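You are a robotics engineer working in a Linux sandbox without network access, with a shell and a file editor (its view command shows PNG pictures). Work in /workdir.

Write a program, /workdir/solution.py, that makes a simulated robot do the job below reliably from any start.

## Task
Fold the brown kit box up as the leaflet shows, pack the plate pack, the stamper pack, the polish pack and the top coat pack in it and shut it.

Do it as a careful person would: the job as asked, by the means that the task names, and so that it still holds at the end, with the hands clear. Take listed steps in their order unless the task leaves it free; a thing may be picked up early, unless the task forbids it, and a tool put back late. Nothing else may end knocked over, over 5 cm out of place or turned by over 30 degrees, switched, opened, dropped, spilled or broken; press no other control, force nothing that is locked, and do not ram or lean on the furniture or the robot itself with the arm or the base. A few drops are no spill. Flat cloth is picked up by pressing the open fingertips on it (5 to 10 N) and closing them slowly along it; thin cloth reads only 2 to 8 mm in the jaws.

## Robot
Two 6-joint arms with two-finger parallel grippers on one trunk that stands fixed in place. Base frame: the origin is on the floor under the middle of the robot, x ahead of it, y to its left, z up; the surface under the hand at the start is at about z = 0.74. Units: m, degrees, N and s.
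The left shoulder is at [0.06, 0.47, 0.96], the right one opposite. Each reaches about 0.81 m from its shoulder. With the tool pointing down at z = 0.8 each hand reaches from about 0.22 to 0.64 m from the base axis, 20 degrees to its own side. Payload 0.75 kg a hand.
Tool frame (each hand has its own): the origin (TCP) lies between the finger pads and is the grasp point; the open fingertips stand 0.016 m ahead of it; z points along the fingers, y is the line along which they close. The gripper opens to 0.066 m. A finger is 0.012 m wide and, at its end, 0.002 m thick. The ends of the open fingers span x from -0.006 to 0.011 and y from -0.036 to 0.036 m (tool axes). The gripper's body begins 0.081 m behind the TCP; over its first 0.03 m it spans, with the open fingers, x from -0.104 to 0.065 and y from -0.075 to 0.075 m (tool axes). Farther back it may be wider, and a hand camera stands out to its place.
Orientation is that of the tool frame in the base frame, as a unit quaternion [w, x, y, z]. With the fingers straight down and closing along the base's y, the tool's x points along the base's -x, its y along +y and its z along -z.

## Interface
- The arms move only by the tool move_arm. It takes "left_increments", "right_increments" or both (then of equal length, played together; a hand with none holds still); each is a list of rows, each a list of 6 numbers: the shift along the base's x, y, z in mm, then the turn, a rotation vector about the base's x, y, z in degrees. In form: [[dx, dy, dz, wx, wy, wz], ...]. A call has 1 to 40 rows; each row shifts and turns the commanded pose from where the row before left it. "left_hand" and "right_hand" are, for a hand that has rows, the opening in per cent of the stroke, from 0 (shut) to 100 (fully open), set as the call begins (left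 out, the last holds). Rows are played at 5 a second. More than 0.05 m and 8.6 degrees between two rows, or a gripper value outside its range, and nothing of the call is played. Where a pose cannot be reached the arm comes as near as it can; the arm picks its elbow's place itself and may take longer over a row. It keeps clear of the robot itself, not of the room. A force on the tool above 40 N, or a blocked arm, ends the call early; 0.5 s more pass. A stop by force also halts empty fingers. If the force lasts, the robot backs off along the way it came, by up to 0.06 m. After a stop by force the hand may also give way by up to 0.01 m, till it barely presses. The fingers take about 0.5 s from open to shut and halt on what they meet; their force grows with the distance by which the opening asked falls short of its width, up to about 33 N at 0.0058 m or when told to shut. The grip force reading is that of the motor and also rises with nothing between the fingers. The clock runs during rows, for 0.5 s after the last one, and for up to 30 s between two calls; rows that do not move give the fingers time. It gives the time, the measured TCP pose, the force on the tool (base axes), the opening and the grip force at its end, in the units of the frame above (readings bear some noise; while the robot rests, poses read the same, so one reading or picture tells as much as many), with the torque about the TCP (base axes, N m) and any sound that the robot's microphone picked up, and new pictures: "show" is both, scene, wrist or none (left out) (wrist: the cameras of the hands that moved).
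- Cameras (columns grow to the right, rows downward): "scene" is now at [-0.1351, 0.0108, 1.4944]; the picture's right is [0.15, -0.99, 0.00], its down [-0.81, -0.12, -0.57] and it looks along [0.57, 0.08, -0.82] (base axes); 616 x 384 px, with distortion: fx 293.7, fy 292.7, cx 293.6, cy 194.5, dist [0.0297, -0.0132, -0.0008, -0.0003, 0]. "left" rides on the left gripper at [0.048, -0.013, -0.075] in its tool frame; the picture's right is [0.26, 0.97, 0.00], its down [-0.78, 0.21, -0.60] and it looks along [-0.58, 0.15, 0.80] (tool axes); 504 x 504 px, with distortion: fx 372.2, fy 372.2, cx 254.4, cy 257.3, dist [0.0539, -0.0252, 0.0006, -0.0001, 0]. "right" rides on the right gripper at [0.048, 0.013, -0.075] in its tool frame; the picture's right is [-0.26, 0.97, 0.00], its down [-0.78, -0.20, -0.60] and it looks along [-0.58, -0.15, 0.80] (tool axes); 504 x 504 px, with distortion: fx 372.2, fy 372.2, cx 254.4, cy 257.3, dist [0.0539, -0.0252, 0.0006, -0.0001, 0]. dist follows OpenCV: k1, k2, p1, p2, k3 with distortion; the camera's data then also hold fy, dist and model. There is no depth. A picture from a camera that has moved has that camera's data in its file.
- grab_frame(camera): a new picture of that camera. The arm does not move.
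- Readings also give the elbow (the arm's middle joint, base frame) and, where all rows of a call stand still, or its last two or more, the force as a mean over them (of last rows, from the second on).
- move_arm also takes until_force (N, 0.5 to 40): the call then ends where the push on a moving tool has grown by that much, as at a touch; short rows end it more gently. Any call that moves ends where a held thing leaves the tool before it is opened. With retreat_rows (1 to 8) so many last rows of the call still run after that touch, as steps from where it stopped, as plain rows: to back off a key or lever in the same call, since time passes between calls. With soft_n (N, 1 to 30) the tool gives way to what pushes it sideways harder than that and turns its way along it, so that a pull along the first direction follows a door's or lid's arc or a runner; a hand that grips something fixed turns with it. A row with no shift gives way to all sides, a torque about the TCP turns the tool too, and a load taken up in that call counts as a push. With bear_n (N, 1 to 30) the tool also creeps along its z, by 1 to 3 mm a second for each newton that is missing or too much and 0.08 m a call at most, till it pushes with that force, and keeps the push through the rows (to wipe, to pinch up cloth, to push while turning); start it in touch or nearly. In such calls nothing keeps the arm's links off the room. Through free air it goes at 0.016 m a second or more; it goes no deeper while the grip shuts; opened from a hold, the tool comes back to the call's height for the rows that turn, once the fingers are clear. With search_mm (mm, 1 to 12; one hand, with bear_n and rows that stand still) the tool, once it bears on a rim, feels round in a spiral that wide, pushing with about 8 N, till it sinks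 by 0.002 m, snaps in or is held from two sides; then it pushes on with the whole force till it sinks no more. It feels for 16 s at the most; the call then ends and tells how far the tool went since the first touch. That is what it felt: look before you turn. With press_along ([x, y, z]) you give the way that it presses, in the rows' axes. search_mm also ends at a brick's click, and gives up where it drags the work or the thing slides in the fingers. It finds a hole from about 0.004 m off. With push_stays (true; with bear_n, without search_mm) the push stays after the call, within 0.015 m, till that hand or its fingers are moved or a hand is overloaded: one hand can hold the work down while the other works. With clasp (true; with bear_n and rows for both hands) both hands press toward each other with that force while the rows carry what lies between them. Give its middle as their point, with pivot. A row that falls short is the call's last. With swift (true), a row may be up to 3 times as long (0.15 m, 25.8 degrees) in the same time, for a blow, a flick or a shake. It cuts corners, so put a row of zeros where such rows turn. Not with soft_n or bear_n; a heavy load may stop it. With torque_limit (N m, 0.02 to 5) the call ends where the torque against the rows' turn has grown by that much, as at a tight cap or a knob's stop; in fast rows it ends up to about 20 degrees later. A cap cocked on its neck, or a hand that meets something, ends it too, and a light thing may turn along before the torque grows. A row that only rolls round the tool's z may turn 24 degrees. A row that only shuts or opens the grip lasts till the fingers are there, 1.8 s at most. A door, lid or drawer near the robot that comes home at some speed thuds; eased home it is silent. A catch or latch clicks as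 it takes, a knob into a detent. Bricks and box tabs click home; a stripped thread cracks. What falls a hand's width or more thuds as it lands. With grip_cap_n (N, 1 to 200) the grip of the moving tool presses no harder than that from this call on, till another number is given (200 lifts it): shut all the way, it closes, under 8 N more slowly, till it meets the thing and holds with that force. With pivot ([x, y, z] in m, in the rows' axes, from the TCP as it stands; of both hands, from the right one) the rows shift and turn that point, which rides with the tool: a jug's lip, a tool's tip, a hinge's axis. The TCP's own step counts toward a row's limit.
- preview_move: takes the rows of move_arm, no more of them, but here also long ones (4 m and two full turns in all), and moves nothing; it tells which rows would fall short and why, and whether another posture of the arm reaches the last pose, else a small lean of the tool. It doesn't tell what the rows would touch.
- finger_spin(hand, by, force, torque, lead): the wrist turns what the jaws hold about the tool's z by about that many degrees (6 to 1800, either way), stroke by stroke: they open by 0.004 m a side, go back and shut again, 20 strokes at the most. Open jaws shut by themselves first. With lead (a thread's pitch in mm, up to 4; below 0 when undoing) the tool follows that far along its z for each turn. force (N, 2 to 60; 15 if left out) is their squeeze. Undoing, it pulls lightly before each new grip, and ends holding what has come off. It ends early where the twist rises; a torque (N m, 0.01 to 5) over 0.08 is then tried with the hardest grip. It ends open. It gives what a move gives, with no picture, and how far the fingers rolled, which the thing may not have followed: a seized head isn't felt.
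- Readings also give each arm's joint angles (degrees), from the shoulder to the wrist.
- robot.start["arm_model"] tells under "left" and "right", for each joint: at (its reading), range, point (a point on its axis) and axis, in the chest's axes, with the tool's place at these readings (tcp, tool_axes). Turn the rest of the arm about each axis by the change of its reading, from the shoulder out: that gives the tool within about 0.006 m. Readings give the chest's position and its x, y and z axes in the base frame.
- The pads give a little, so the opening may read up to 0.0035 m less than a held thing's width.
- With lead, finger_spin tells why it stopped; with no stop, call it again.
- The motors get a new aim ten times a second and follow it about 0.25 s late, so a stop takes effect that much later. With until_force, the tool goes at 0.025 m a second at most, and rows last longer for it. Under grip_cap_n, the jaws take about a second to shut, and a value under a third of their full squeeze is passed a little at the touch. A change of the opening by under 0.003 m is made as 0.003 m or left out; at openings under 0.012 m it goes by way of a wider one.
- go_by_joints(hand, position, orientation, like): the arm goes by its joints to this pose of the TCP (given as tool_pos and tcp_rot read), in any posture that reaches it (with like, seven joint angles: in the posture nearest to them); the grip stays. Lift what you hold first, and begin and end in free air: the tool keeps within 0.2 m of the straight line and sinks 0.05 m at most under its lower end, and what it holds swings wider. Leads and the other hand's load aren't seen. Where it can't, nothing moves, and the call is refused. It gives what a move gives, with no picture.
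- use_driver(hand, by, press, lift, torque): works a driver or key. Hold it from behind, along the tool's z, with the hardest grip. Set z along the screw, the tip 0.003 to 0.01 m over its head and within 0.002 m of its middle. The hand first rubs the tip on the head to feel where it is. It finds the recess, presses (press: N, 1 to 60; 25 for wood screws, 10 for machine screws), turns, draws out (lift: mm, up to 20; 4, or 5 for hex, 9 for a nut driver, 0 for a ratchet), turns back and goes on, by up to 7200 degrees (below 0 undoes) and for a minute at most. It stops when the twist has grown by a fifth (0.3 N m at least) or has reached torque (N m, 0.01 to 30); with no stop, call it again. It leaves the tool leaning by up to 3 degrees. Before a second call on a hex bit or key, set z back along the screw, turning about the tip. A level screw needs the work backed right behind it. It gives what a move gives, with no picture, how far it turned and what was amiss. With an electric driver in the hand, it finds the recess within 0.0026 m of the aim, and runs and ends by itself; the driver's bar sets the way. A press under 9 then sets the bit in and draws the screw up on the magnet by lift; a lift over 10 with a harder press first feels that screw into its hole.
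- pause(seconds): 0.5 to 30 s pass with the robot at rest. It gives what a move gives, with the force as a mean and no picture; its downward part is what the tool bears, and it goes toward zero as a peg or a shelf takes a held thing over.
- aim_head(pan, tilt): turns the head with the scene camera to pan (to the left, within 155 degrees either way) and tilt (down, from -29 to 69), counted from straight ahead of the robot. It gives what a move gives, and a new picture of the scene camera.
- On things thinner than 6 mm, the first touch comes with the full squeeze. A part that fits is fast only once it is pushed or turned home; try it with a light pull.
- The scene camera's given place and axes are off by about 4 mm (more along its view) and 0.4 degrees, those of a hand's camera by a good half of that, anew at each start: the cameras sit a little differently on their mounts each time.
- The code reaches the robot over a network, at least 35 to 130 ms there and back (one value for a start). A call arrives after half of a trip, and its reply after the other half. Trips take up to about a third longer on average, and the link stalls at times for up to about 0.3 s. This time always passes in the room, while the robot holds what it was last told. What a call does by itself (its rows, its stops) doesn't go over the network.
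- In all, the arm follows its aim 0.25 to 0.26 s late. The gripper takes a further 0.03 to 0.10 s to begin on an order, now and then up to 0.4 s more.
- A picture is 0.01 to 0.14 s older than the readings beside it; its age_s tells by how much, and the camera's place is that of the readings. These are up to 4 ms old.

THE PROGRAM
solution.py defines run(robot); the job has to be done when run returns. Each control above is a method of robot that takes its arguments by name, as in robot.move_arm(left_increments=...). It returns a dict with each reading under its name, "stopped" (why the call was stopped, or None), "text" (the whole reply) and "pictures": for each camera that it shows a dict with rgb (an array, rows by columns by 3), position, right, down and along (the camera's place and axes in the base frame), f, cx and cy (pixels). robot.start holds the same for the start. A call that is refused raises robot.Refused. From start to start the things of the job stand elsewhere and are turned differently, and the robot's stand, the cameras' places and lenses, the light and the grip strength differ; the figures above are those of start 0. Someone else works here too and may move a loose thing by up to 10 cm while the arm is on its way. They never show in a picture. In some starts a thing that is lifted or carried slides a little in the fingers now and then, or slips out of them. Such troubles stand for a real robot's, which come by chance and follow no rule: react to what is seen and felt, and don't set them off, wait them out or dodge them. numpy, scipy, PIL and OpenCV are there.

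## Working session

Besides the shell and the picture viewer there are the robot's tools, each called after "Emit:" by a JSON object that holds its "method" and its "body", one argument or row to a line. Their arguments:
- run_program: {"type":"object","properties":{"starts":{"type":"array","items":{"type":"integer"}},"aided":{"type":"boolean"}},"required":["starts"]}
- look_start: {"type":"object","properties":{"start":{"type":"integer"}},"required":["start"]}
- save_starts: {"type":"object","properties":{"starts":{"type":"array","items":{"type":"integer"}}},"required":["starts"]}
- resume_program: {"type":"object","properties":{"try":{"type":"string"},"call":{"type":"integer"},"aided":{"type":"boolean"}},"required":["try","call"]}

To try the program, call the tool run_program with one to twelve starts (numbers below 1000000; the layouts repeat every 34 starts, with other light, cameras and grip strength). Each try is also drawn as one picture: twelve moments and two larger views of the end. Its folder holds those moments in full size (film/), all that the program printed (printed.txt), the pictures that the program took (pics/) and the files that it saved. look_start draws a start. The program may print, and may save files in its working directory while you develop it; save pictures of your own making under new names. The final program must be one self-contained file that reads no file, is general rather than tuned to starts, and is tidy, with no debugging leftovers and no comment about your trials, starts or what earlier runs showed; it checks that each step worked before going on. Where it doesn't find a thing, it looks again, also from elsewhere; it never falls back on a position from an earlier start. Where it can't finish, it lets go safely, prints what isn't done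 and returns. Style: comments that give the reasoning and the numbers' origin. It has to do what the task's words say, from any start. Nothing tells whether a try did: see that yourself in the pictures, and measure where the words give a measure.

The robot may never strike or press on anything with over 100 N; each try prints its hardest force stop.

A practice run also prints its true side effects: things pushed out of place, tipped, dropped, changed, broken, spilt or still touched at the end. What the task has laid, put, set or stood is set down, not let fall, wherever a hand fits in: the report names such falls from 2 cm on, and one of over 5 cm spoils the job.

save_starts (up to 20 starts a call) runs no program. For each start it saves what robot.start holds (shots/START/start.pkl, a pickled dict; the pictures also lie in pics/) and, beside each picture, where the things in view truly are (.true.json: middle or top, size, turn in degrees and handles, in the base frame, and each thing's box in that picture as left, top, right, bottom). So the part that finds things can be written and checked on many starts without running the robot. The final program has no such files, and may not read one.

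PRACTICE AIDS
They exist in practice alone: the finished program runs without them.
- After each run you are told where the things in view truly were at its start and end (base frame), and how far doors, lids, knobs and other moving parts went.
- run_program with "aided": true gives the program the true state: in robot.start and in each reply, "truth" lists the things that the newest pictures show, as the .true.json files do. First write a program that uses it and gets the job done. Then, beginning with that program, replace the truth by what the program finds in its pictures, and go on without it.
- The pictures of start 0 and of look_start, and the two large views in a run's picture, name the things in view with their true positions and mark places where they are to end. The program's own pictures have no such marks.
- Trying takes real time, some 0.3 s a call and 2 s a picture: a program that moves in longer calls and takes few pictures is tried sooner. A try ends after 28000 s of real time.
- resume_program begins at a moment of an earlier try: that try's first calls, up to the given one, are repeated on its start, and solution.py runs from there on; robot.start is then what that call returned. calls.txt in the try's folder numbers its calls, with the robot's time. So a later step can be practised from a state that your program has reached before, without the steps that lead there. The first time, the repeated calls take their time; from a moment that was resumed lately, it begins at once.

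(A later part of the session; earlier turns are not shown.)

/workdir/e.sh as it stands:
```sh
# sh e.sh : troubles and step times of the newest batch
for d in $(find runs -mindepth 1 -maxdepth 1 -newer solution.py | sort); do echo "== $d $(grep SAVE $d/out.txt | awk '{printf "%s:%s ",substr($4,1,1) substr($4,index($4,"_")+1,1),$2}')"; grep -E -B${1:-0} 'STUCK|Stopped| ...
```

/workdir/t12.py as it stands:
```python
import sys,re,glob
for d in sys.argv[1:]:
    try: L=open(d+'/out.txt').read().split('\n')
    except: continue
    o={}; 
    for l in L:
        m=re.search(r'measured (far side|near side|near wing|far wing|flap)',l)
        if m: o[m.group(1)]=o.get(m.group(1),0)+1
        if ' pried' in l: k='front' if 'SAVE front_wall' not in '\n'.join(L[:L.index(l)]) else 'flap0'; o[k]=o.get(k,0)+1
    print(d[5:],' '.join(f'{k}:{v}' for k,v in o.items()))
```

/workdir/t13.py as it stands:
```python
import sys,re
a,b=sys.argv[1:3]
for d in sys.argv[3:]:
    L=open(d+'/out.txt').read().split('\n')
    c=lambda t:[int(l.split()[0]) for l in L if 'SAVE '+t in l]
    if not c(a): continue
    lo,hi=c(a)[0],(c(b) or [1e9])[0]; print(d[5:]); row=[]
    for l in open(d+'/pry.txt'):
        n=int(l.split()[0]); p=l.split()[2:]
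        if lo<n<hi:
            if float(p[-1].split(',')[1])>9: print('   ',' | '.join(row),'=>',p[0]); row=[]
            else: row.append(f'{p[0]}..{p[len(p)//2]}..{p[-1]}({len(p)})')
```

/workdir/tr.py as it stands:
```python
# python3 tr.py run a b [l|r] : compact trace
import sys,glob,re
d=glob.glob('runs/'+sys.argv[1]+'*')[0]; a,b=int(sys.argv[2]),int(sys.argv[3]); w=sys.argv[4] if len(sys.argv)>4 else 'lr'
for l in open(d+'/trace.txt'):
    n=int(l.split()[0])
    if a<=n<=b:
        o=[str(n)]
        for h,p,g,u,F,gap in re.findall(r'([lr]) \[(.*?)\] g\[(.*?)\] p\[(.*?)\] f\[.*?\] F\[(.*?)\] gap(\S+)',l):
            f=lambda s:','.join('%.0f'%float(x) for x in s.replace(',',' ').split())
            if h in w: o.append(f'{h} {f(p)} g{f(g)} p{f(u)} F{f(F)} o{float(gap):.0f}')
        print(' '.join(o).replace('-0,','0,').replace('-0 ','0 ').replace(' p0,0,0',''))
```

Emit:
{"method": "run_program", "body": {
  "starts": [69,71,72,73,74,77,78,80,93,96],
  "aided": true
}}

```text
start 69: the program ran to its end; ended at 2201 s after 1525 calls; force stops 1, the hardest at 40 N; side effects: none; picture: runs/076_start69/film.png
truly, at the start (base frame, m): brown kit box middle [0.481, 0.132, 0.741], turned 167.0 degrees; plate pack middle [0.548, -0.4, 0.749], turned 40.0 degrees; brown kit box inside top [0.481, 0.131, 0.742], turned 167.0 degrees; stamper pack middle [0.429, -0.386, 0.753], turned -25.0 degrees; polish pack middle [0.507, 0.464, 0.753], turned -156.0 degrees; top coat pack middle [0.651, 0.375, 0.753], turned 170.0 degrees; brown kit box right side middle [0.366, 0.158, 0.741], turned to 0.0 degrees (shut 90.0, open 0.0); brown kit box right front ear middle [0.393, 0.276, 0.741], turned to -0.0 degrees (shut 90.0, open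 0.0); brown kit box right lid wing middle [0.323, -0.08, 0.741], turned to 0.0 degrees (shut 90.0, open 0.0); brown kit box front wall middle [0.507, 0.25, 0.741], turned to -0.0 degrees (shut 90.0, open 0.0); brown kit box wall top middle [0.513, 0.278, 0.741], turned to -0.0 degrees (shut 90.0, open 0.0); brown kit box lid middle [0.429, -0.1, 0.741], turned to 0.0 degrees (shut 90.0, open 0.0); brown kit box lid flap middle [0.405, -0.21, 0.741], turned to 0.0 degrees (shut 90.0, open 0.0); brown kit box right back ear middle [0.341, 0.04, 0.741], turned to 0.0 degrees (shut 90.0, open 0.0); brown kit box inner wall middle [0.519, 0.305, 0.741], turned to -0.0 degrees (shut 90.0, open 0.0); brown kit box back wall middle [0.455, 0.014, 0.741], turned to -0.0 degrees (shut 90.0, open 0.0)
truly, at the end (base frame, m): top coat pack middle [0.384, 0.036, 0.755], turned 92.0 degrees
truly, parts that move: brown kit box right side turns from 90 (shut) to 0 (open) degrees: 0 at the start, -11.9 to 150.1 on the way, 91.2 at the end; brown kit box right front ear turns from 90 (shut) to 0 (open) degrees: -0 at the start, -27.7 to 148.4 on the way, 89.6 at the end; brown kit box right lid wing turns from 90 (shut) to 0 (open) degrees: 0 at the start, 0 to 163.7 on the way, 97.3 at the end; brown kit box front wall turns from 90 (shut) to 0 (open) degrees: -0 at the start, -0 to 90.5 on the way, 89.5 at the end; brown kit box wall top turns from 90 (shut) to 0 (open) degrees: -0 at the start, -0.2 to 98.4 on the way, 88.5 at the end; brown kit box lid turns from 90 (shut) to 0 (open) degrees: 0 at the start, -2.1 to 92.1 on the way, 92.1 at the end; brown kit box lid flap turns from 90 (shut) to 0 (open) degrees: 0 at the start, -24.3 to 107.4 on the way, 107.4 at the end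; brown kit box right back ear turns from 90 (shut) to 0 (open) degrees: 0 at the start, -27.7 to 156.1 on the way, 89.5 at the end

start 71: the program ran to its end; ended at 1587 s after 1130 calls; force stops 0; side effects: none; picture: runs/076_start71/film.png
truly, at the start (base frame, m): brown kit box middle [0.416, 0.059, 0.741], turned 163.0 degrees; plate pack middle [0.347, -0.395, 0.749], turned 107.0 degrees; brown kit box inside top [0.415, 0.058, 0.742], turned 163.0 degrees; stamper pack middle [0.579, -0.411, 0.753], turned -32.0 degrees; polish pack middle [0.581, 0.299, 0.753], turned -165.0 degrees; top coat pack middle [0.437, 0.38, 0.753], turned 15.0 degrees; brown kit box lid middle [0.346, -0.169, 0.741], turned to 0.0 degrees (shut 90.0, open 0.0); brown kit box right side middle [0.304, 0.093, 0.741], turned to 0.0 degrees (shut 90.0, open 0.0); brown kit box right lid wing middle [0.242, -0.141, 0.741], turned to 0.0 degrees (shut 90.0, open 0.0); brown kit box right front ear middle [0.34, 0.209, 0.741], turned to -0.0 degrees (shut 90.0, open 0.0); brown kit box back wall middle [0.381, -0.057, 0.741], turned to -0.0 degrees (shut 90.0, open 0.0); brown kit box right back ear middle [0.269, -0.022, 0.741], turned to 0.0 degrees (shut 90.0, open 0.0); brown kit box front wall middle [0.451, 0.174, 0.741], turned to -0.0 degrees (shut 90.0, open 0.0); brown kit box lid flap middle [0.313, -0.277, 0.741], turned to 0.0 degrees (shut 90.0, open 0.0); brown kit box left lid wing middle [0.449, -0.204, 0.741], turned to 0.0 degrees (shut 90.0, open 0.0); brown kit box wall top middle [0.459, 0.201, 0.741], turned to -0.0 degrees (shut 90.0, open 0.0)
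truly, at the end (base frame, m): top coat pack middle [0.348, 0.044, 0.755], turned -91.0 degrees
truly, parts that move: brown kit box lid turns from 90 (shut) to 0 (open) degrees: 0 at the start, -3.6 to 93.4 on the way, 93.4 at the end; brown kit box right side turns from 90 (shut) to 0 (open) degrees: 0 at the start, -0.1 to 146.7 on the way, 91.2 at the end; brown kit box right lid wing turns from 90 (shut) to 0 (open) degrees: 0 at the start, 0 to 161.7 on the way, 96.3 at the end; brown kit box right front ear turns from 90 (shut) to 0 (open) degrees: -0 at the start, -21.3 to 151.6 on the way, 89.6 at the end; brown kit box back wall turns from 90 (shut) to 0 (open) degrees: -0 at the start, -3.3 to 91.1 on the way, 87.8 at the end; brown kit box right back ear turns from 90 (shut) to 0 (open) degrees: 0 at the start, -21.2 to 158 on the way, 89.6 at the end; brown kit box front wall turns from 90 (shut) to 0 (open) degrees: -0 at the start, -0 to 90.5 on the way, 89.5 at the end; brown kit box lid flap turns from 90 (shut) to 0 (open) degrees: 0 at the start, -22.7 to 117.6 on the way, 109.9 at the end

start 72: the program ran to its end; ended at 1620 s after 1135 calls; force stops 0; side effects: none; picture: runs/076_start72/film.png
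truly, at the start (base frame, m): brown kit box middle [0.409, -0.076, 0.741], turned -158.0 degrees; plate pack middle [0.387, -0.535, 0.749], turned 148.0 degrees; brown kit box inside top [0.409, -0.078, 0.742], turned -158.0 degrees; stamper pack middle [0.639, -0.447, 0.753], turned 159.0 degrees; polish pack middle [0.434, 0.301, 0.753], turned -157.0 degrees; top coat pack middle [0.459, 0.427, 0.753], turned -143.0 degrees; brown kit box right back ear middle [0.347, -0.232, 0.741], turned to 0.0 degrees (shut 90.0, open 0.0); brown kit box back wall middle [0.455, -0.188, 0.741], turned to -0.0 degrees (shut 90.0, open 0.0); brown kit box right side middle [0.301, -0.121, 0.741], turned to 0.0 degrees (shut 90.0, open 0.0); brown kit box right lid wing middle [0.401, -0.341, 0.741], turned to 0.0 degrees (shut 90.0, open 0.0); brown kit box inner wall middle [0.341, 0.087, 0.741], turned to -0.0 degrees (shut 90.0, open 0.0); brown kit box wall top middle [0.352, 0.061, 0.741], turned to -0.0 degrees (shut 90.0, open 0.0); brown kit box lid middle [0.499, -0.296, 0.741], turned to 0.0 degrees (shut 90.0, open 0.0); brown kit box front wall middle [0.363, 0.035, 0.741], turned to -0.0 degrees (shut 90.0, open 0.0); brown kit box right front ear middle [0.255, -0.009, 0.741], turned to -0.0 degrees (shut 90.0, open 0.0); brown kit box left back ear middle [0.563, -0.143, 0.741], turned to 0.0 degrees (shut 90.0, open 0.0)
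truly, at the end (base frame, m): top coat pack middle [0.352, 0.039, 0.755], turned 90.0 degrees
truly, parts that move: brown kit box right back ear turns from 90 (shut) to 0 (open) degrees: 0 at the start, -28.2 to 156 on the way, 89.6 at the end; brown kit box back wall turns from 90 (shut) to 0 (open) degrees: -0 at the start, -1.7 to 91 on the way, 88 at the end; brown kit box right side turns from 90 (shut) to 0 (open) degrees: 0 at the start, -0.1 to 150.2 on the way, 91.3 at the end; brown kit box right lid wing turns from 90 (shut) to 0 (open) degrees: 0 at the start, 0 to 164.9 on the way, 98 at the end; brown kit box inner wall turns from 90 (shut) to 0 (open) degrees: -0 at the start, -0 to 106.2 on the way, 89.8 at the end; brown kit box wall top turns from 90 (shut) to 0 (open) degrees: -0 at the start, -0.1 to 100.2 on the way, 89.4 at the end; brown kit box lid turns from 90 (shut) to 0 (open) degrees: 0 at the start, -0.1 to 93 on the way, 93 at the end; brown kit box front wall turns from 90 (shut) to 0 (open) degrees: -0 at the start, -0 to 90.6 on the way, 89.5 at the end

start 73: the program ran to its end; ended at 1869 s after 1332 calls; force stops 0; side effects: none; picture: runs/076_start73/film.png
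truly, at the start (base frame, m): brown kit box middle [0.418, 0.061, 0.741], turned 143.0 degrees; plate pack middle [0.309, -0.388, 0.749], turned -119.0 degrees; brown kit box inside top [0.417, 0.06, 0.742], turned 143.0 degrees; stamper pack middle [0.476, -0.414, 0.753], turned 65.0 degrees; polish pack middle [0.433, 0.381, 0.753], turned -107.0 degrees; top coat pack middle [0.304, 0.322, 0.753], turned -123.0 degrees; brown kit box right side middle [0.324, 0.131, 0.741], turned to 0.0 degrees (shut 90.0, open 0.0); brown kit box right back ear middle [0.252, 0.034, 0.741], turned to 0.0 degrees (shut 90.0, open 0.0); brown kit box right front ear middle [0.397, 0.228, 0.741], turned to -0.0 degrees (shut 90.0, open 0.0); brown kit box lid middle [0.275, -0.13, 0.741], turned to 0.0 degrees (shut 90.0, open 0.0); brown kit box back wall middle [0.345, -0.036, 0.741], turned to -0.0 degrees (shut 90.0, open 0.0); brown kit box left lid wing middle [0.36, -0.198, 0.741], turned to 0.0 degrees (shut 90.0, open 0.0); brown kit box front wall middle [0.49, 0.157, 0.741], turned to -0.0 degrees (shut 90.0, open 0.0); brown kit box left back ear middle [0.439, -0.105, 0.741], turned to 0.0 degrees (shut 90.0, open 0.0); brown kit box wall top middle [0.507, 0.18, 0.741], turned to -0.0 degrees (shut 90.0, open 0.0); brown kit box right lid wing middle [0.186, -0.068, 0.741], turned to 0.0 degrees (shut 90.0, open 0.0)
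truly, at the end (base frame, m): top coat pack middle [0.352, 0.047, 0.755], turned 92.0 degrees
truly, parts that move: brown kit box right side turns from 90 (shut) to 0 (open) degrees: 0 at the start, 0 to 149.3 on the way, 91.2 at the end; brown kit box right back ear turns from 90 (shut) to 0 (open) degrees: 0 at the start, -27.7 to 152.7 on the way, 89.6 at the end; brown kit box right front ear turns from 90 (shut) to 0 (open) degrees: -0 at the start, -27.7 to 149.1 on the way, 89.6 at the end; brown kit box lid turns from 90 (shut) to 0 (open) degrees: 0 at the start, -3.1 to 93.1 on the way, 93.1 at the end; brown kit box back wall turns from 90 (shut) to 0 (open) degrees: -0 at the start, -1.4 to 91 on the way, 87.8 at the end; brown kit box left lid wing turns from 90 (shut) to 0 (open) degrees: 0 at the start, 0 to 171.6 on the way, 101.8 at the end; brown kit box front wall turns from 90 (shut) to 0 (open) degrees: -0 at the start, -0 to 90.5 on the way, 89.5 at the end; brown kit box left back ear turns from 90 (shut) to 0 (open) degrees: 0 at the start, -30.9 to 158.1 on the way, 89.6 at the end

start 74: the program ran to its end; ended at 1567 s after 1109 calls; force stops 0; side effects: none; picture: runs/076_start74/film.png
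truly, at the start (base frame, m): brown kit box middle [0.452, 0.07, 0.741], turned 176.0 degrees; plate pack middle [0.5, -0.42, 0.749], turned 10.0 degrees; brown kit box inside top [0.452, 0.069, 0.742], turned 176.0 degrees; stamper pack middle [0.34, -0.271, 0.755], turned 136.0 degrees; polish pack middle [0.663, 0.323, 0.753], turned 82.0 degrees; top coat pack middle [0.383, 0.379, 0.753], turned -170.0 degrees; brown kit box right front ear middle [0.344, 0.199, 0.741], turned to 0.0 degrees (shut 90.0, open 0.0); brown kit box right lid wing middle [0.327, -0.164, 0.741], turned to 0.0 degrees (shut 90.0, open 0.0); brown kit box front wall middle [0.461, 0.19, 0.741], turned to -0.0 degrees (shut 90.0, open 0.0); brown kit box wall top middle [0.463, 0.218, 0.741], turned to -0.0 degrees (shut 90.0, open 0.0); brown kit box inner wall middle [0.465, 0.246, 0.741], turned to 0.0 degrees (shut 90.0, open 0.0); brown kit box right side middle [0.336, 0.078, 0.741], turned to 0.0 degrees (shut 90.0, open 0.0); brown kit box right back ear middle [0.328, -0.042, 0.741], turned to 0.0 degrees (shut 90.0, open 0.0); brown kit box lid middle [0.436, -0.167, 0.741], turned to -0.0 degrees (shut 90.0, open 0.0); brown kit box back wall middle [0.444, -0.051, 0.741], turned to 0.0 degrees (shut 90.0, open 0.0); brown kit box lid flap middle [0.428, -0.28, 0.741], turned to -0.0 degrees (shut 90.0, open 0.0)
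truly, at the end (base frame, m): top coat pack middle [0.356, 0.041, 0.755], turned 90.0 degrees
truly, parts that move: brown kit box right front ear turns from 90 (shut) to 0 (open) degrees: 0 at the start, -22 to 151.7 on the way, 89.6 at the end; brown kit box right lid wing turns from 90 (shut) to 0 (open) degrees: 0 at the start, 0 to 161.7 on the way, 96.2 at the end; brown kit box front wall turns from 90 (shut) to 0 (open) degrees: -0 at the start, -0 to 90.5 on the way, 89.5 at the end; brown kit box wall top turns from 90 (shut) to 0 (open) degrees: -0 at the start, -0.1 to 102.8 on the way, 89 at the end; brown kit box inner wall turns from 90 (shut) to 0 (open) degrees: 0 at the start, 0 to 105.9 on the way, 90.2 at the end; brown kit box right side turns from 90 (shut) to 0 (open) degrees: 0 at the start, -0.1 to 147 on the way, 91.2 at the end; brown kit box right back ear turns from 90 (shut) to 0 (open) degrees: 0 at the start, -21.9 to 160.3 on the way, 89.6 at the end; brown kit box lid turns from 90 (shut) to 0 (open) degrees: -0 at the start, -1 to 93.6 on the way, 93.6 at the end

start 77: the program ran to its end; ended at 1597 s after 1180 calls; force stops 0; side effects: none; picture: runs/076_start77/film.png
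truly, at the start (base frame, m): brown kit box middle [0.486, 0.043, 0.741], turned -177.0 degrees; plate pack middle [0.361, -0.506, 0.749], turned 158.0 degrees; brown kit box inside top [0.486, 0.042, 0.742], turned -177.0 degrees; stamper pack middle [0.479, -0.411, 0.753], turned -88.0 degrees; polish pack middle [0.488, 0.409, 0.753], turned 167.0 degrees; top coat pack middle [0.348, 0.293, 0.753], turned -112.0 degrees; brown kit box right front ear middle [0.363, 0.158, 0.741], turned to -0.0 degrees (shut 90.0, open 0.0); brown kit box front wall middle [0.479, 0.164, 0.741], turned to -0.0 degrees (shut 90.0, open 0.0); brown kit box wall top middle [0.478, 0.192, 0.741], turned to -0.0 degrees (shut 90.0, open 0.0); brown kit box inner wall middle [0.476, 0.22, 0.741], turned to -0.0 degrees (shut 90.0, open 0.0); brown kit box right side middle [0.369, 0.037, 0.741], turned to 0.0 degrees (shut 90.0, open 0.0); brown kit box right back ear middle [0.376, -0.083, 0.741], turned to 0.0 degrees (shut 90.0, open 0.0); brown kit box right lid wing middle [0.391, -0.204, 0.741], turned to 0.0 degrees (shut 90.0, open 0.0); brown kit box left front ear middle [0.596, 0.171, 0.741], turned to -0.0 degrees (shut 90.0, open 0.0); brown kit box left side middle [0.603, 0.05, 0.741], turned to 0.0 degrees (shut 90.0, open 0.0); brown kit box lid middle [0.499, -0.194, 0.741], turned to 0.0 degrees (shut 90.0, open 0.0)
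truly, at the end (base frame, m): top coat pack middle [0.357, 0.039, 0.755], turned -90.0 degrees
truly, parts that move: brown kit box right front ear turns from 90 (shut) to 0 (open) degrees: -0 at the start, -23.7 to 148.2 on the way, 89.6 at the end; brown kit box front wall turns from 90 (shut) to 0 (open) degrees: -0 at the start, -0 to 90.5 on the way, 89.5 at the end; brown kit box wall top turns from 90 (shut) to 0 (open) degrees: -0 at the start, -0.2 to 100.4 on the way, 88.5 at the end; brown kit box inner wall turns from 90 (shut) to 0 (open) degrees: -0 at the start, -0 to 106.2 on the way, 90.7 at the end; brown kit box right side turns from 90 (shut) to 0 (open) degrees: 0 at the start, -0.1 to 147.5 on the way, 91.3 at the end; brown kit box right back ear turns from 90 (shut) to 0 (open) degrees: 0 at the start, -23.7 to 158.9 on the way, 89.8 at the end; brown kit box right lid wing turns from 90 (shut) to 0 (open) degrees: 0 at the start, 0 to 159.3 on the way, 94.7 at the end; brown kit box left front ear turns from 90 (shut) to 0 (open) degrees: -0 at the start, -32.5 to 151.9 on the way, 89.6 at the end

start 78: the program ran to its end; ended at 1011 s after 1029 calls; force stops 0; side effects: none; picture: runs/076_start78/film.png
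truly, at the start (base frame, m): brown kit box middle [0.431, -0.082, 0.741], turned 175.0 degrees; plate pack middle [0.462, -0.415, 0.751], turned 34.0 degrees; brown kit box inside top [0.43, -0.083, 0.742], turned 175.0 degrees; stamper pack middle [0.592, -0.418, 0.753], turned 147.0 degrees; polish pack middle [0.511, 0.395, 0.753], turned 73.0 degrees; top coat pack middle [0.467, 0.304, 0.753], turned 5.0 degrees; brown kit box right back ear middle [0.304, -0.192, 0.741], turned to 0.0 degrees (shut 90.0, open 0.0); brown kit box back wall middle [0.42, -0.202, 0.741], turned to -0.0 degrees (shut 90.0, open 0.0); brown kit box right front ear middle [0.325, 0.049, 0.741], turned to -0.0 degrees (shut 90.0, open 0.0); brown kit box right lid wing middle [0.302, -0.313, 0.741], turned to 0.0 degrees (shut 90.0, open 0.0); brown kit box lid middle [0.41, -0.319, 0.741], turned to -0.0 degrees (shut 90.0, open 0.0); brown kit box right side middle [0.314, -0.072, 0.741], turned to -0.0 degrees (shut 90.0, open 0.0); brown kit box left back ear middle [0.537, -0.212, 0.741], turned to 0.0 degrees (shut 90.0, open 0.0); brown kit box inner wall middle [0.446, 0.094, 0.741], turned to -0.0 degrees (shut 90.0, open 0.0); brown kit box wall top middle [0.443, 0.067, 0.741], turned to -0.0 degrees (shut 90.0, open 0.0); brown kit box front wall middle [0.441, 0.038, 0.741], turned to -0.0 degrees (shut 90.0, open 0.0)
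truly, at the end (base frame, m): brown kit box middle [0.43, -0.082, 0.741], turned 175.0 degrees; plate pack middle [0.336, -0.539, 0.749], turned 0.0 degrees; brown kit box inside top [0.43, -0.083, 0.742], turned 175.0 degrees; stamper pack middle [0.592, -0.418, 0.753], turned 147.0 degrees; polish pack middle [0.5, 0.539, 0.753], turned 0.0 degrees; top coat pack middle [0.345, 0.541, 0.753], turned 1.0 degrees; brown kit box lid flap middle [0.4, -0.431, 0.741], turned to 0.0 degrees (shut 90.0, open 0.0); brown kit box right lid wing middle [0.302, -0.313, 0.741], turned to 0.0 degrees (shut 90.0, open 0.0); brown kit box lid middle [0.41, -0.319, 0.741], turned to 0.0 degrees (shut 90.0, open 0.0); brown kit box left lid wing middle [0.518, -0.332, 0.741], turned to -0.0 degrees (shut 90.0, open 0.0); brown kit box right back ear middle [0.304, -0.191, 0.741], turned to 0.0 degrees (shut 90.0, open 0.0); brown kit box back wall middle [0.42, -0.202, 0.741], turned to 0.0 degrees (shut 90.0, open 0.0)
truly, parts that move: brown kit box right back ear turns from 90 (shut) to 0 (open) degrees: 0 at the start, 0 to 0 on the way, 0 at the end; brown kit box back wall turns from 90 (shut) to 0 (open) degrees: -0 at the start, -0 to -0 on the way, 0 at the end; brown kit box right front ear turns from 90 (shut) to 0 (open) degrees: -0 at the start, -0 to -0 on the way, -0 at the end; brown kit box right lid wing turns from 90 (shut) to 0 (open) degrees: 0 at the start, 0 to 0 on the way, 0 at the end; brown kit box lid turns from 90 (shut) to 0 (open) degrees: -0 at the start, -0 to -0 on the way, 0 at the end; brown kit box right side turns from 90 (shut) to 0 (open) degrees: -0 at the start, -0 to -0 on the way, -0 at the end; brown kit box left back ear turns from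 90 (shut) to 0 (open) degrees: 0 at the start, 0 to 0 on the way, 0 at the end; brown kit box inner wall turns from 90 (shut) to 0 (open) degrees: -0 at the start, -0 to -0 on the way, -0 at the end

start 80: the program ran to its end; ended at 1533 s after 1128 calls; force stops 0; side effects: none; picture: runs/076_start80/film.png
truly, at the start (base frame, m): brown kit box middle [0.379, 0.074, 0.741], turned -174.0 degrees; plate pack middle [0.333, -0.304, 0.751], turned -121.0 degrees; brown kit box inside top [0.38, 0.073, 0.742], turned -174.0 degrees; stamper pack middle [0.491, -0.273, 0.755], turned -166.0 degrees; polish pack middle [0.366, 0.364, 0.753], turned 12.0 degrees; top coat pack middle [0.446, 0.515, 0.753], turned 145.0 degrees; brown kit box right back ear middle [0.276, -0.058, 0.741], turned to 0.0 degrees (shut 90.0, open 0.0); brown kit box inner wall middle [0.36, 0.25, 0.741], turned to -0.0 degrees (shut 90.0, open 0.0); brown kit box wall top middle [0.363, 0.222, 0.741], turned to -0.0 degrees (shut 90.0, open 0.0); brown kit box front wall middle [0.366, 0.194, 0.741], turned to -0.0 degrees (shut 90.0, open 0.0); brown kit box back wall middle [0.392, -0.046, 0.741], turned to 0.0 degrees (shut 90.0, open 0.0); brown kit box right side middle [0.263, 0.061, 0.741], turned to 0.0 degrees (shut 90.0, open 0.0); brown kit box right lid wing middle [0.298, -0.178, 0.741], turned to 0.0 degrees (shut 90.0, open 0.0); brown kit box right front ear middle [0.25, 0.182, 0.741], turned to 0.0 degrees (shut 90.0, open 0.0); brown kit box left front ear middle [0.482, 0.207, 0.741], turned to -0.0 degrees (shut 90.0, open 0.0); brown kit box lid middle [0.405, -0.163, 0.741], turned to -0.0 degrees (shut 90.0, open 0.0)
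truly, at the end (base frame, m): top coat pack middle [0.35, 0.048, 0.755], turned 91.0 degrees
truly, parts that move: brown kit box right back ear turns from 90 (shut) to 0 (open) degrees: 0 at the start, -19.3 to 158.6 on the way, 89.5 at the end; brown kit box inner wall turns from 90 (shut) to 0 (open) degrees: -0 at the start, -0 to 106.6 on the way, 91 at the end; brown kit box wall top turns from 90 (shut) to 0 (open) degrees: -0 at the start, -0 to 99 on the way, 88.2 at the end; brown kit box front wall turns from 90 (shut) to 0 (open) degrees: -0 at the start, -0 to 90.5 on the way, 89.5 at the end; brown kit box back wall turns from 90 (shut) to 0 (open) degrees: 0 at the start, -2.9 to 91.1 on the way, 87.8 at the end; brown kit box right side turns from 90 (shut) to 0 (open) degrees: 0 at the start, 0 to 146.1 on the way, 90.5 at the end; brown kit box right lid wing turns from 90 (shut) to 0 (open) degrees: 0 at the start, 0 to 160.5 on the way, 95.7 at the end; brown kit box right front ear turns from 90 (shut) to 0 (open) degrees: 0 at the start, -19.4 to 150.9 on the way, 89.6 at the end

start 93: the program ran to its end; ended at 1612 s after 1142 calls; force stops 0; side effects: none; picture: runs/076_start93/film.png
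truly, at the start (base frame, m): brown kit box middle [0.443, -0.032, 0.741], turned -20.0 degrees; plate pack middle [0.415, -0.41, 0.749], turned -152.0 degrees; brown kit box inside top [0.443, -0.031, 0.742], turned -20.0 degrees; stamper pack middle [0.582, -0.423, 0.753], turned -100.0 degrees; polish pack middle [0.318, 0.347, 0.753], turned -50.0 degrees; top coat pack middle [0.424, 0.435, 0.753], turned -32.0 degrees; brown kit box left front ear middle [0.292, -0.108, 0.741], turned to -0.0 degrees (shut 90.0, open 0.0); brown kit box wall top middle [0.393, -0.173, 0.741], turned to -0.0 degrees (shut 90.0, open 0.0); brown kit box front wall middle [0.403, -0.146, 0.741], turned to -0.0 degrees (shut 90.0, open 0.0); brown kit box inner wall middle [0.384, -0.199, 0.741], turned to -0.0 degrees (shut 90.0, open 0.0); brown kit box left side middle [0.333, 0.007, 0.741], turned to 0.0 degrees (shut 90.0, open 0.0); brown kit box left back ear middle [0.373, 0.12, 0.741], turned to 0.0 degrees (shut 90.0, open 0.0); brown kit box right front ear middle [0.512, -0.186, 0.741], turned to -0.0 degrees (shut 90.0, open 0.0); brown kit box left lid wing middle [0.422, 0.232, 0.741], turned to 0.0 degrees (shut 90.0, open 0.0); brown kit box back wall middle [0.483, 0.081, 0.741], turned to -0.0 degrees (shut 90.0, open 0.0); brown kit box right side middle [0.553, -0.072, 0.741], turned to 0.0 degrees (shut 90.0, open 0.0)
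truly, at the end (base frame, m): brown kit box middle [0.348, -0.006, 0.741], turned 0.0 degrees; plate pack middle [0.349, -0.04, 0.751], turned 180.0 degrees; brown kit box inside top [0.348, -0.004, 0.742], turned 0.0 degrees; stamper pack middle [0.302, 0.035, 0.755], turned -90.0 degrees; polish pack middle [0.391, 0.037, 0.755], turned -91.0 degrees; top coat pack middle [0.346, 0.037, 0.755], turned -90.0 degrees
truly, parts that move: brown kit box left front ear turns from 90 (shut) to 0 (open) degrees: -0 at the start, -25.9 to 151.9 on the way, 89.6 at the end; brown kit box wall top turns from 90 (shut) to 0 (open) degrees: -0 at the start, -0 to 99.8 on the way, 88.7 at the end; brown kit box front wall turns from 90 (shut) to 0 (open) degrees: -0 at the start, -0 to 90.5 on the way, 89.5 at the end; brown kit box inner wall turns from 90 (shut) to 0 (open) degrees: -0 at the start, -0 to 106.8 on the way, 90.5 at the end; brown kit box left side turns from 90 (shut) to 0 (open) degrees: 0 at the start, -0.3 to 148.3 on the way, 91.3 at the end; brown kit box left back ear turns from 90 (shut) to 0 (open) degrees: 0 at the start, -25.8 to 156.9 on the way, 89.6 at the end; brown kit box right front ear turns from 90 (shut) to 0 (open) degrees: -0 at the start, -26.2 to 154.6 on the way, 89.6 at the end; brown kit box left lid wing turns from 90 (shut) to 0 (open) degrees: 0 at the start, 0 to 166.7 on the way, 99.4 at the end

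start 96: the program ran to its end; ended at 1492 s after 1049 calls; force stops 0; side effects: none; picture: runs/076_start96/film.png
truly, at the start (base frame, m): brown kit box middle [0.422, 0.16, 0.741], turned 167.0 degrees; plate pack middle [0.351, -0.296, 0.749], turned 122.0 degrees; brown kit box inside top [0.422, 0.159, 0.742], turned 167.0 degrees; stamper pack middle [0.467, -0.311, 0.753], turned 175.0 degrees; polish pack middle [0.33, 0.329, 0.755], turned 113.0 degrees; top coat pack middle [0.48, 0.482, 0.753], turned -55.0 degrees; brown kit box front wall middle [0.45, 0.278, 0.741], turned to 0.0 degrees (shut 90.0, open 0.0); brown kit box wall top middle [0.457, 0.305, 0.741], turned to 0.0 degrees (shut 90.0, open 0.0); brown kit box inner wall middle [0.463, 0.333, 0.741], turned to 0.0 degrees (shut 90.0, open 0.0); brown kit box lid middle [0.366, -0.071, 0.741], turned to 0.0 degrees (shut 90.0, open 0.0); brown kit box right front ear middle [0.337, 0.306, 0.741], turned to -0.0 degrees (shut 90.0, open 0.0); brown kit box right lid wing middle [0.26, -0.049, 0.741], turned to 0.0 degrees (shut 90.0, open 0.0); brown kit box left front ear middle [0.564, 0.251, 0.741], turned to -0.0 degrees (shut 90.0, open 0.0); brown kit box back wall middle [0.394, 0.043, 0.741], turned to -0.0 degrees (shut 90.0, open 0.0); brown kit box right back ear middle [0.28, 0.071, 0.741], turned to 0.0 degrees (shut 90.0, open 0.0); brown kit box right side middle [0.308, 0.188, 0.741], turned to -0.0 degrees (shut 90.0, open 0.0)
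truly, at the end (base frame, m): top coat pack middle [0.357, 0.044, 0.755], turned -90.0 degrees
truly, parts that move: brown kit box front wall turns from 90 (shut) to 0 (open) degrees: 0 at the start, 0 to 90.5 on the way, 89.5 at the end; brown kit box wall top turns from 90 (shut) to 0 (open) degrees: 0 at the start, 0 to 100.1 on the way, 88.8 at the end; brown kit box inner wall turns from 90 (shut) to 0 (open) degrees: 0 at the start, 0 to 105 on the way, 90.4 at the end; brown kit box lid turns from 90 (shut) to 0 (open) degrees: 0 at the start, -0.7 to 93.1 on the way, 93.1 at the end; brown kit box right front ear turns from 90 (shut) to 0 (open) degrees: -0 at the start, -26.7 to 150.5 on the way, 89.6 at the end; brown kit box right lid wing turns from 90 (shut) to 0 (open) degrees: 0 at the start, 0 to 159.6 on the way, 95.1 at the end; brown kit box left front ear turns from 90 (shut) to 0 (open) degrees: -0 at the start, -28.3 to 154.1 on the way, 89.6 at the end; brown kit box back wall turns from 90 (shut) to 0 (open) degrees: -0 at the start, -3.1 to 91.1 on the way, 88.4 at the end
```

```bash
cd /workdir; python3 t12.py runs/076*; sh e.sh | cut -c1-170 | awk '!s[$0]++'; grep -h -E 'level|bear' runs/076*/out.txt | sort | cut -c1-60 | head -20
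```

```text
076_start69 far side:1 near side:2 front:1 flap0:1 near wing:7 far wing:1 flap:1
076_start71 far side:1 near side:1 front:1 flap0:2 near wing:1 far wing:1 flap:1
076_start72 far side:1 near side:1 front:1 flap0:2 near wing:1 far wing:2 flap:1
076_start73 far side:2 near side:1 front:1 flap0:2 near wing:2 far wing:2 flap:1
076_start74 far side:1 near side:1 front:1 flap0:2 near wing:1 far wing:1 flap:1
076_start77 far side:2 near side:1 front:1 flap0:3 near wing:1 far wing:1 flap:1
076_start78 
076_start80 far side:1 near side:1 front:1 flap0:3 near wing:1 far wing:1 flap:1
076_start93 far side:1 near side:1 front:1 flap0:1 near wing:1 far wing:2 flap:1
076_start96 far side:1 near side:1 front:1 flap0:1 near wing:1 far wing:1 flap:1
== runs/076_start69 fb:38s ct:184s ss:244s fs:329s ns:462s fe:682s fw:810s be:963s bw:1145s nw:1607s fw:1705s ff:1838s pa:2059s ss:2201s 
    387 stopped in row 5 (right hand): the force on the tool passed its limit at 40 N (the readings are from after the stop); the commanded pose is no
STUCK the arm fell short (stopped in row 5 (right hand): the force on the tool passed its limit at 40 N (the readings are from after the stop); the co
--
STUCK the near wing would not come up
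== runs/076_start71 fb:38s ct:179s ss:241s fs:343s ns:434s fe:553s fw:681s be:838s bw:1068s nw:1138s fw:1216s ff:1256s pa:1458s ss:1586s 
STUCK the arm fell short (out of reach)
== runs/076_start72 fb:38s ct:161s ss:220s fs:296s ns:391s fe:502s fw:624s be:790s bw:1010s nw:1079s fw:1207s ff:1258s pa:1482s ss:1620s 
== runs/076_start73 fb:37s ct:292s ss:352s fs:474s ns:571s fe:681s fw:803s be:972s bw:1203s nw:1317s fw:1450s ff:1510s pa:1729s ss:1869s 
== runs/076_start74 fb:36s ct:193s ss:235s fs:310s ns:394s fe:508s fw:630s be:778s bw:989s nw:1067s fw:1158s ff:1206s pa:1435s ss:1567s 
== runs/076_start77 fb:36s ct:183s ss:232s fs:353s ns:439s fe:559s fw:684s be:825s bw:1077s nw:1146s fw:1223s ff:1263s pa:1466s ss:1597s 
== runs/076_start78 fb:36s 
STUCK the stamper pack could not be set aside
Stopped, since the stamper pack could not be set aside. Not done: making room, squaring the box, the far side, the near side, the front ears, the fron
== runs/076_start80 fb:36s ct:150s ss:195s fs:266s ns:366s fe:480s fw:605s be:761s bw:1005s nw:1076s fw:1165s ff:1206s pa:1403s ss:1533s 
== runs/076_start93 fb:37s ct:211s ss:272s fs:352s ns:444s fe:562s fw:686s be:848s bw:1028s nw:1095s fw:1218s ff:1258s pa:1481s ss:1612s 
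== runs/076_start96 fb:38s ct:180s ss:222s fs:294s ns:379s fe:495s fw:619s be:772s bw:941s nw:1006s fw:1084s ff:1139s pa:1356s ss:1492s 
    bear left -23.0 32.0629069174958
    bear left -23.0 32.27429317583888
    bear left -23.0 33.144984537634045
    bear left -23.0 35.65655619938639
    bear right -21.026070517681372 31.119447295863083
    bear right -23.0 32.922029099069825
    bear right -23.0 33.286183319810036
    bear right -23.0 34.80718316669707
    bear right -23.0 35.183234643790215
    bear right -23.0 35.75108389965261
    bear right -23.0 35.81982691192128
    bear right -23.0 37.47185610561612
    level left -0.03 [ -0.  -0. -12.]
    level left -0.04 [ -0.  -0. -13.]
    level left -0.06 [ -0.  -0. -12.]
    level left -0.08 [ -0.  -0. -12.]
    level left -0.12 [-0.  -0.  -8.4]
    level left -0.15 [ -0.  -0. -12.]
    level left -0.15 [-0.  -0.  -8.4]
    level left -0.17 [ -0.  -0. -12.]
```

```bash
cd /workdir && head -14 runs/076_start78/out.txt | cut -c1-120; echo; awk '/SAVE near_side/,/SAVE front_ears/' runs/076_start69/out.txt | cut -c1-130; awk '/SAVE back_wall/,/SAVE near_wing/' runs/076_start69/out.txt | cut -c1-130; grep -B3 -A2 'STUCK' runs/076_start71/out.txt | cut -c1-170; grep -h level runs/076*/out.txt | awk '{v=$3<0?-$3:$3; if(v>.25) print}' | cut -c1-60 | head
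```

```text
25 36s SAVE find_blank  | 436 -81 -5 / 431 -82 -5
    98 right plate [ 473.2 -414. ] 33 mis 1.9 [11.2  1.  -0.9]
    125 right stamper [ 609.7 -445.6] 48 mis 31.8 [ 17.7 -27.6  80.5]
    129 right stamper [ 655.2 -494.7] 42 mis 35.5 [ 63.2 -76.7  74.5]
    132 right stamper [ 578.3 -419.7] 51 mis 36.9 [-13.7  -1.7  83.9]
    142 right stamper [ 608.1 -445.3] 48 mis 32.3 [ 16.1 -27.3  80.8]
    148 right stamper [ 654.8 -495.1] 42 mis 35.7 [ 62.8 -77.1  75.1]
    151 right stamper [ 574.2 -422.2] 54 mis 37.2 [-17.8  -4.2  86.9]
    162 right stamper [ 611.6 -448. ] 47 mis 32.7 [ 19.6 -30.   79.9]
    166 right stamper [ 654.5 -497.2] 41 mis 36.0 [ 62.5 -79.2  73.8]
    169 right stamper [ 581.9 -420.5] 51 mis 37.3 [-10.1  -2.5  84.3]
    179 right stamper [ 608.6 -439.5] 48 mis 31.2 [ 16.6 -21.5  81.5]
    183 right stamper [ 656.2 -494.2] 42 mis 35.6 [ 64.2 -76.2  74.6]
    186 right stamper [ 579.3 -423.3] 51 mis 38.1 [-12.7  -5.3  84.2]

347 462s SAVE near_side ns=82/89?
    level right -0.24 [ -0.  -0. -12.]
    bear right -23.0 32.922029099069825
    387 stopped in row 5 (right hand): the force on the tool passed its limit at 40 N (the readings are from after the stop); the 
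STUCK the arm fell short (stopped in row 5 (right hand): the force on the tool passed its limit at 40 N (the readings are from aft
390 stuck fs=82/83 ffe=0/140 | 417 105 0 / 412 105 1
    level right -0.63 [ -0.  -0. -23.]
    gap 0.0
    gap 0.0
    442 stopped in row 4 (left hand): the held thing left the tool; the commanded pose is now the measured one
449 nudged fs=82/86 ffe=0/97 | 417 101 1 / 411 99 2
453 ear ffe=90
    460 stopped in row 5 (left hand): the held thing left the tool; the commanded pose is now the measured one
467 nudged ns=82/92 nfe=0/96 | 417 101 1 / 412 98 1
471 ear ns=82/89 nfe=90/88
473 682s SAVE front_ears 
797 1145s SAVE back_wall back=0/1? flap=28/22 | 463 171 -1 / 457 169 0
    851 fit left 29 0.29 strain 1.6
852 measured near wing nw=23/1 | 467 174 -1 / 480 167 -5
    857 fit left 28 0.26 strain 1.5
869 measured near wing nw=2/1 | 481 174 -4 / 480 167 -5
    907 fit left 26 0.27 strain 1.3
908 measured near wing nw=29/1 | 484 174 -5 / 506 164 -9
    912 fit left 21 0.2 strain 1.0
924 measured near wing nw=2/1 | 505 172 -8 / 506 164 -9
970 measured near wing nw=27/1 | 513 171 -10 / 529 157 -14
986 measured near wing nw=12/1 | 529 167 -13 / 529 157 -14
STUCK the near wing would not come up
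987 stuck 
1010 squaring  | 525 171 -12 / 520 169 -11
1106 measured near wing nw=80/98 | 463 183 0 / 458 176 0
1111 1607s SAVE near_wing nw=91/98? | 463 183 0 / 459 173 0
    level left -0.12 [-0.  -0.  -8.4]
197 241s SAVE straighten  | 380 101 -2 / 372 102 -2
    206 right hand out of reach, approached as far as the arm can: row 2 (row 2: the arm would meet the robot's body; short by 0.005 m and 1.0 degrees)
STUCK the arm fell short (out of reach)
209 stuck  | 380 101 -2 / 369 100 -2
261 measured far side fs=81/88 ffe=0/-12 fbe=0/-12 | 381 96 -2 / 369 100 -2
    level left -0.49 [-0.  -0.  -8.4]
    level right -0.63 [ -0.  -0. -23.]
    level left 0.55 [ -0.  -0. -23.]
    level left 0.27 [ -0.  -0. -12.]
    level left 0.84 [ -0.  -0. -23.]
    level left 0.32 [ -0.  -0. -23.]
    level left 0.62 [ -0.   -0.  -20.2]
    level left 0.58 [ -0.  -0. -23.]
    level left 0.34 [ -0.  -0. -13.]
    level left 1.0 [ -0.  -0. -23.]
```

```bash
cd /workdir && ls runs/076_start78/pics | grep right.png | sed -n 8,20p | tr '\n' ' '; cat sh.py | head -20; python3 tr.py 076_start69 376 387 r | cut -c1-110; python3 t13.py back_wall near_wing runs/076_start69; python3 tr.py 076_start71 203 206 r
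```

```text
1022_right.png 1026_right.png 1029_right.png 1041_right.png 1047_right.png 1050_right.png 1056_right.png 109_right.png 112_right.png 142_right.png 147_right.png 150_right.png 160_right.png # python3 sh.py run cam calls [x0 y0 x1 y1] : sheet of pictures; calls = a:b (call numbers) or a,b,c
import sys,glob,cv2,numpy as np,os
d=glob.glob('runs/'+sys.argv[1]+'*')[0]; num=lambda f:int(os.path.basename(f).split('_')[0])
fs=sorted(glob.glob(d+'/pics/*_'+sys.argv[2]+'.png'),key=num); a=sys.argv[3]
sel=[f for f in fs if (num(f) in map(int,a.split(',')) if ':' not in a else int(a.split(':')[0])<=num(f)<=int(a.split(':')[1]))]
c=list(map(int,sys.argv[4:8])) or ([130,40,490,280] if sys.argv[2]=='scene' else [0,0,504,504]); ims=[]
for f in sel:
    im=cv2.imread(f)[c[1]:c[3],c[0]:c[2]]; im=cv2.resize(im,(400,int(400*im.shape[0]/im.shape[1])),interpolation=cv2.INTER_CUBIC); cv2.putText(im,str(num(f)),(3,14),0,.5,(0,255,255)); ims.append(im)
if len(ims)>9: ims=[cv2.resize(i,None,fx=.6,fy=.6,interpolation=cv2.INTER_AREA) for i in ims]
cols=min(5 if len(ims)>9 else 3,len(ims)); ims+=[ims[0]*0]*(-len(ims)%cols); cv2.imwrite('v/a.png',np.vstack([np.hstack(ims[i:i+cols]) for i in range(0,len(ims),cols)]))
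376 r 410,30,744 g2,3,-1 p0,0,-23 F-9,-4,31 o66
377 r 410,30,744 g2,3,-1 p0,0,-23 F-9,-3,30 o66
378 r 410,30,744 g2,4,-1 p0,0,-23 F-8,-3,31 o66
379 r 411,29,744 g2,4,-1 p0,0,-23 F-8,-2,31 o66
381 r 411,29,744 g2,4,-1 p0,0,-23 F-7,-1,31 o66
382 r 411,29,744 g2,4,-1 p0,0,-23 F-8,-2,30 o66
383 r 411,29,744 g2,4,-1 p0,0,-23 F-6,-1,32 o66
384 r 411,29,744 g1,4,-1 p0,0,-23 F-5,-1,30 o66
385 r 412,29,744 g1,4,-1 p0,0,-23 F-5,-1,30 o66
386 r 412,29,744 g1,4,-1 p0,0,-23 F-5,1,30 o66
387 r 412,30,744 g1,3,-1 p0,0,-23 F4,5,0 o66
076_start69
    -3.6,0.4..1.2,0.3..6.0,2.3(20) | 5.6,0.4..5.7,0.4..21.4,6.2(3) => 52.1,38.2
    -0.5,0.5..3.3,0.6..9.2,0.3(9) | 8.7,0.7..8.7,0.7..8.7,0.7(1) | 7.1,0.7..9.4,0.7..9.4,0.7(2) => 33.6,33.5
    -0.4,0.8..1.6,2.3..2.7,2.5(7) | 2.6,0.9..6.0,1.3..8.8,2.2(12) | 8.2,1.0..8.2,1.0..8.2,1.0(1) => 30.7,33.5
    -0.3,0.5..-0.2,1.7..-0.1,2.9(8) | -0.1,0.6..-0.2,0.6..-0.2,0.8(5) => 20.0,34.9
203 r 305,92,746 g-1,-3,-6 F-5,-14,7 o66
204 r 305,90,745 g-1,-2,-2 p0,0,-12 F0,-1,13 o66
205 r 305,90,745 g-1,-2,-2 p0,0,-12 F0,4,14 o66
206 r 300,84,745 g-6,0,-2 p-3,-1,-12 F7,12,5 o66
```

```bash
cd /workdir && python3 sh.py 076_start78 right 142,147,150; python3 tr.py 076_start69 810 826 | cut -c1-130; grep -n 'level\|bear' runs/076_start69/out.txt | cut -c1-70
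```

```text
810 l 327,-43,747 g0,1,-1 F-9,11,2 o66 r 464,-134,744 g-4,9,-2 p-2,0,-16 F11,5,11 o66
811 l 327,-42,740 g0,1,-2 F-6,7,4 o66 r 463,-134,744 g-3,9,-2 p-2,0,-16 F11,5,12 o66
812 l 327,-42,740 g0,1,-4 F-9,14,8 o66 r 463,-134,744 g-3,9,-2 p-2,0,-16 F10,4,12 o66
813 l 329,-43,740 g3,1,-3 p2,0,0 F-12,10,9 o66 r 463,-134,744 g-3,9,-2 p-2,0,-16 F10,3,11 o66
814 l 328,-43,740 g3,1,-3 p2,0,0 F-9,8,6 o66 r 463,-134,744 g-3,9,-2 p-2,0,-16 F9,3,11 o66
815 l 328,-43,740 g3,1,-2 p2,0,0 F-8,3,2 o66 r 463,-134,744 g-3,9,-2 p-2,0,-16 F9,4,12 o66
816 l 329,-42,740 g3,0,-1 p2,0,0 F-1,-7,-5 o66 r 463,-134,744 g-3,9,-2 p-2,0,-16 F9,3,12 o66
817 l 330,-41,740 g2,-1,0 p2,0,0 F-4,-6,-5 o66 r 463,-134,744 g-3,9,-2 p-2,0,-16 F9,4,12 o66
818 l 330,-41,740 g2,-1,0 p2,0,0 F-3,-4,-5 o66 r 463,-134,744 g-3,9,-2 p-2,0,-16 F8,3,11 o66
819 l 331,-40,740 g1,-2,1 p2,0,0 F-1,-10,-6 o66 r 463,-134,744 g-3,9,-2 p-2,0,-16 F8,3,11 o66
820 l 332,-39,740 g0,-2,2 p2,0,0 F-2,-6,-7 o66 r 463,-134,744 g-3,9,-2 p-2,0,-16 F7,2,11 o66
821 l 332,-39,740 g0,-3,2 p2,0,0 F-4,-3,-5 o66 r 463,-134,744 g-3,10,-2 p-2,0,-16 F6,3,12 o66
822 l 333,-38,740 g-1,-3,3 p2,0,0 F0,-9,-7 o66 r 463,-134,744 g-3,10,-2 p-2,0,-16 F8,3,12 o66
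823 l 333,-38,740 g-2,-4,3 p2,0,0 F0,-8,-5 o66 r 463,-134,744 g-3,10,-2 p-2,0,-16 F7,2,11 o66
824 l 334,-38,740 g-2,-4,4 p2,0,0 F0,-9,-5 o66 r 463,-135,744 g-3,10,-2 p-2,0,-16 F7,2,12 o66
825 l 334,-38,740 g-2,-4,4 p2,0,0 F0,-12,-5 o66 r 463,-135,744 g-3,10,-2 p-2,0,-16 F7,3,12 o66
826 l 334,-37,740 g-3,-4,5 p2,0,0 F0,-11,-7 o66 r 463,-135,744 g-3,10,-2 p-2,0,-16 F7,2,13 o66
5:    level left -0.49 [-0.  -0.  -8.4]
6:    level right -0.02 [-0.  -0.  -8.4]
8:    level right -0.21 [ -0.  -0. -23.]
11:    level left -0.19 [ -0.   -0.  -21.4]
15:    level right -0.24 [ -0.  -0. -12.]
16:    bear right -23.0 32.922029099069825
20:    level right -0.63 [ -0.  -0. -23.]
52:    level left 0.25 [ -0.  -0. -12.]
53:    level left 0.55 [ -0.  -0. -23.]
59:    level left 0.18 [ -0.  -0. -12.]
60:    level left 0.27 [ -0.  -0. -12.]
61:    level left 0.84 [ -0.  -0. -23.]
62:    level left 0.32 [ -0.  -0. -23.]
65:    level left 0.62 [ -0.   -0.  -20.2]
88:    level left -0.15 [-0.  -0.  -8.4]
89:    level left 0.24 [ -0.  -0. -23.]
92:    level left 0.1 [ -0.  -0. -12.]
100:    level left -0.04 [ -0.  -0. -13.]
```

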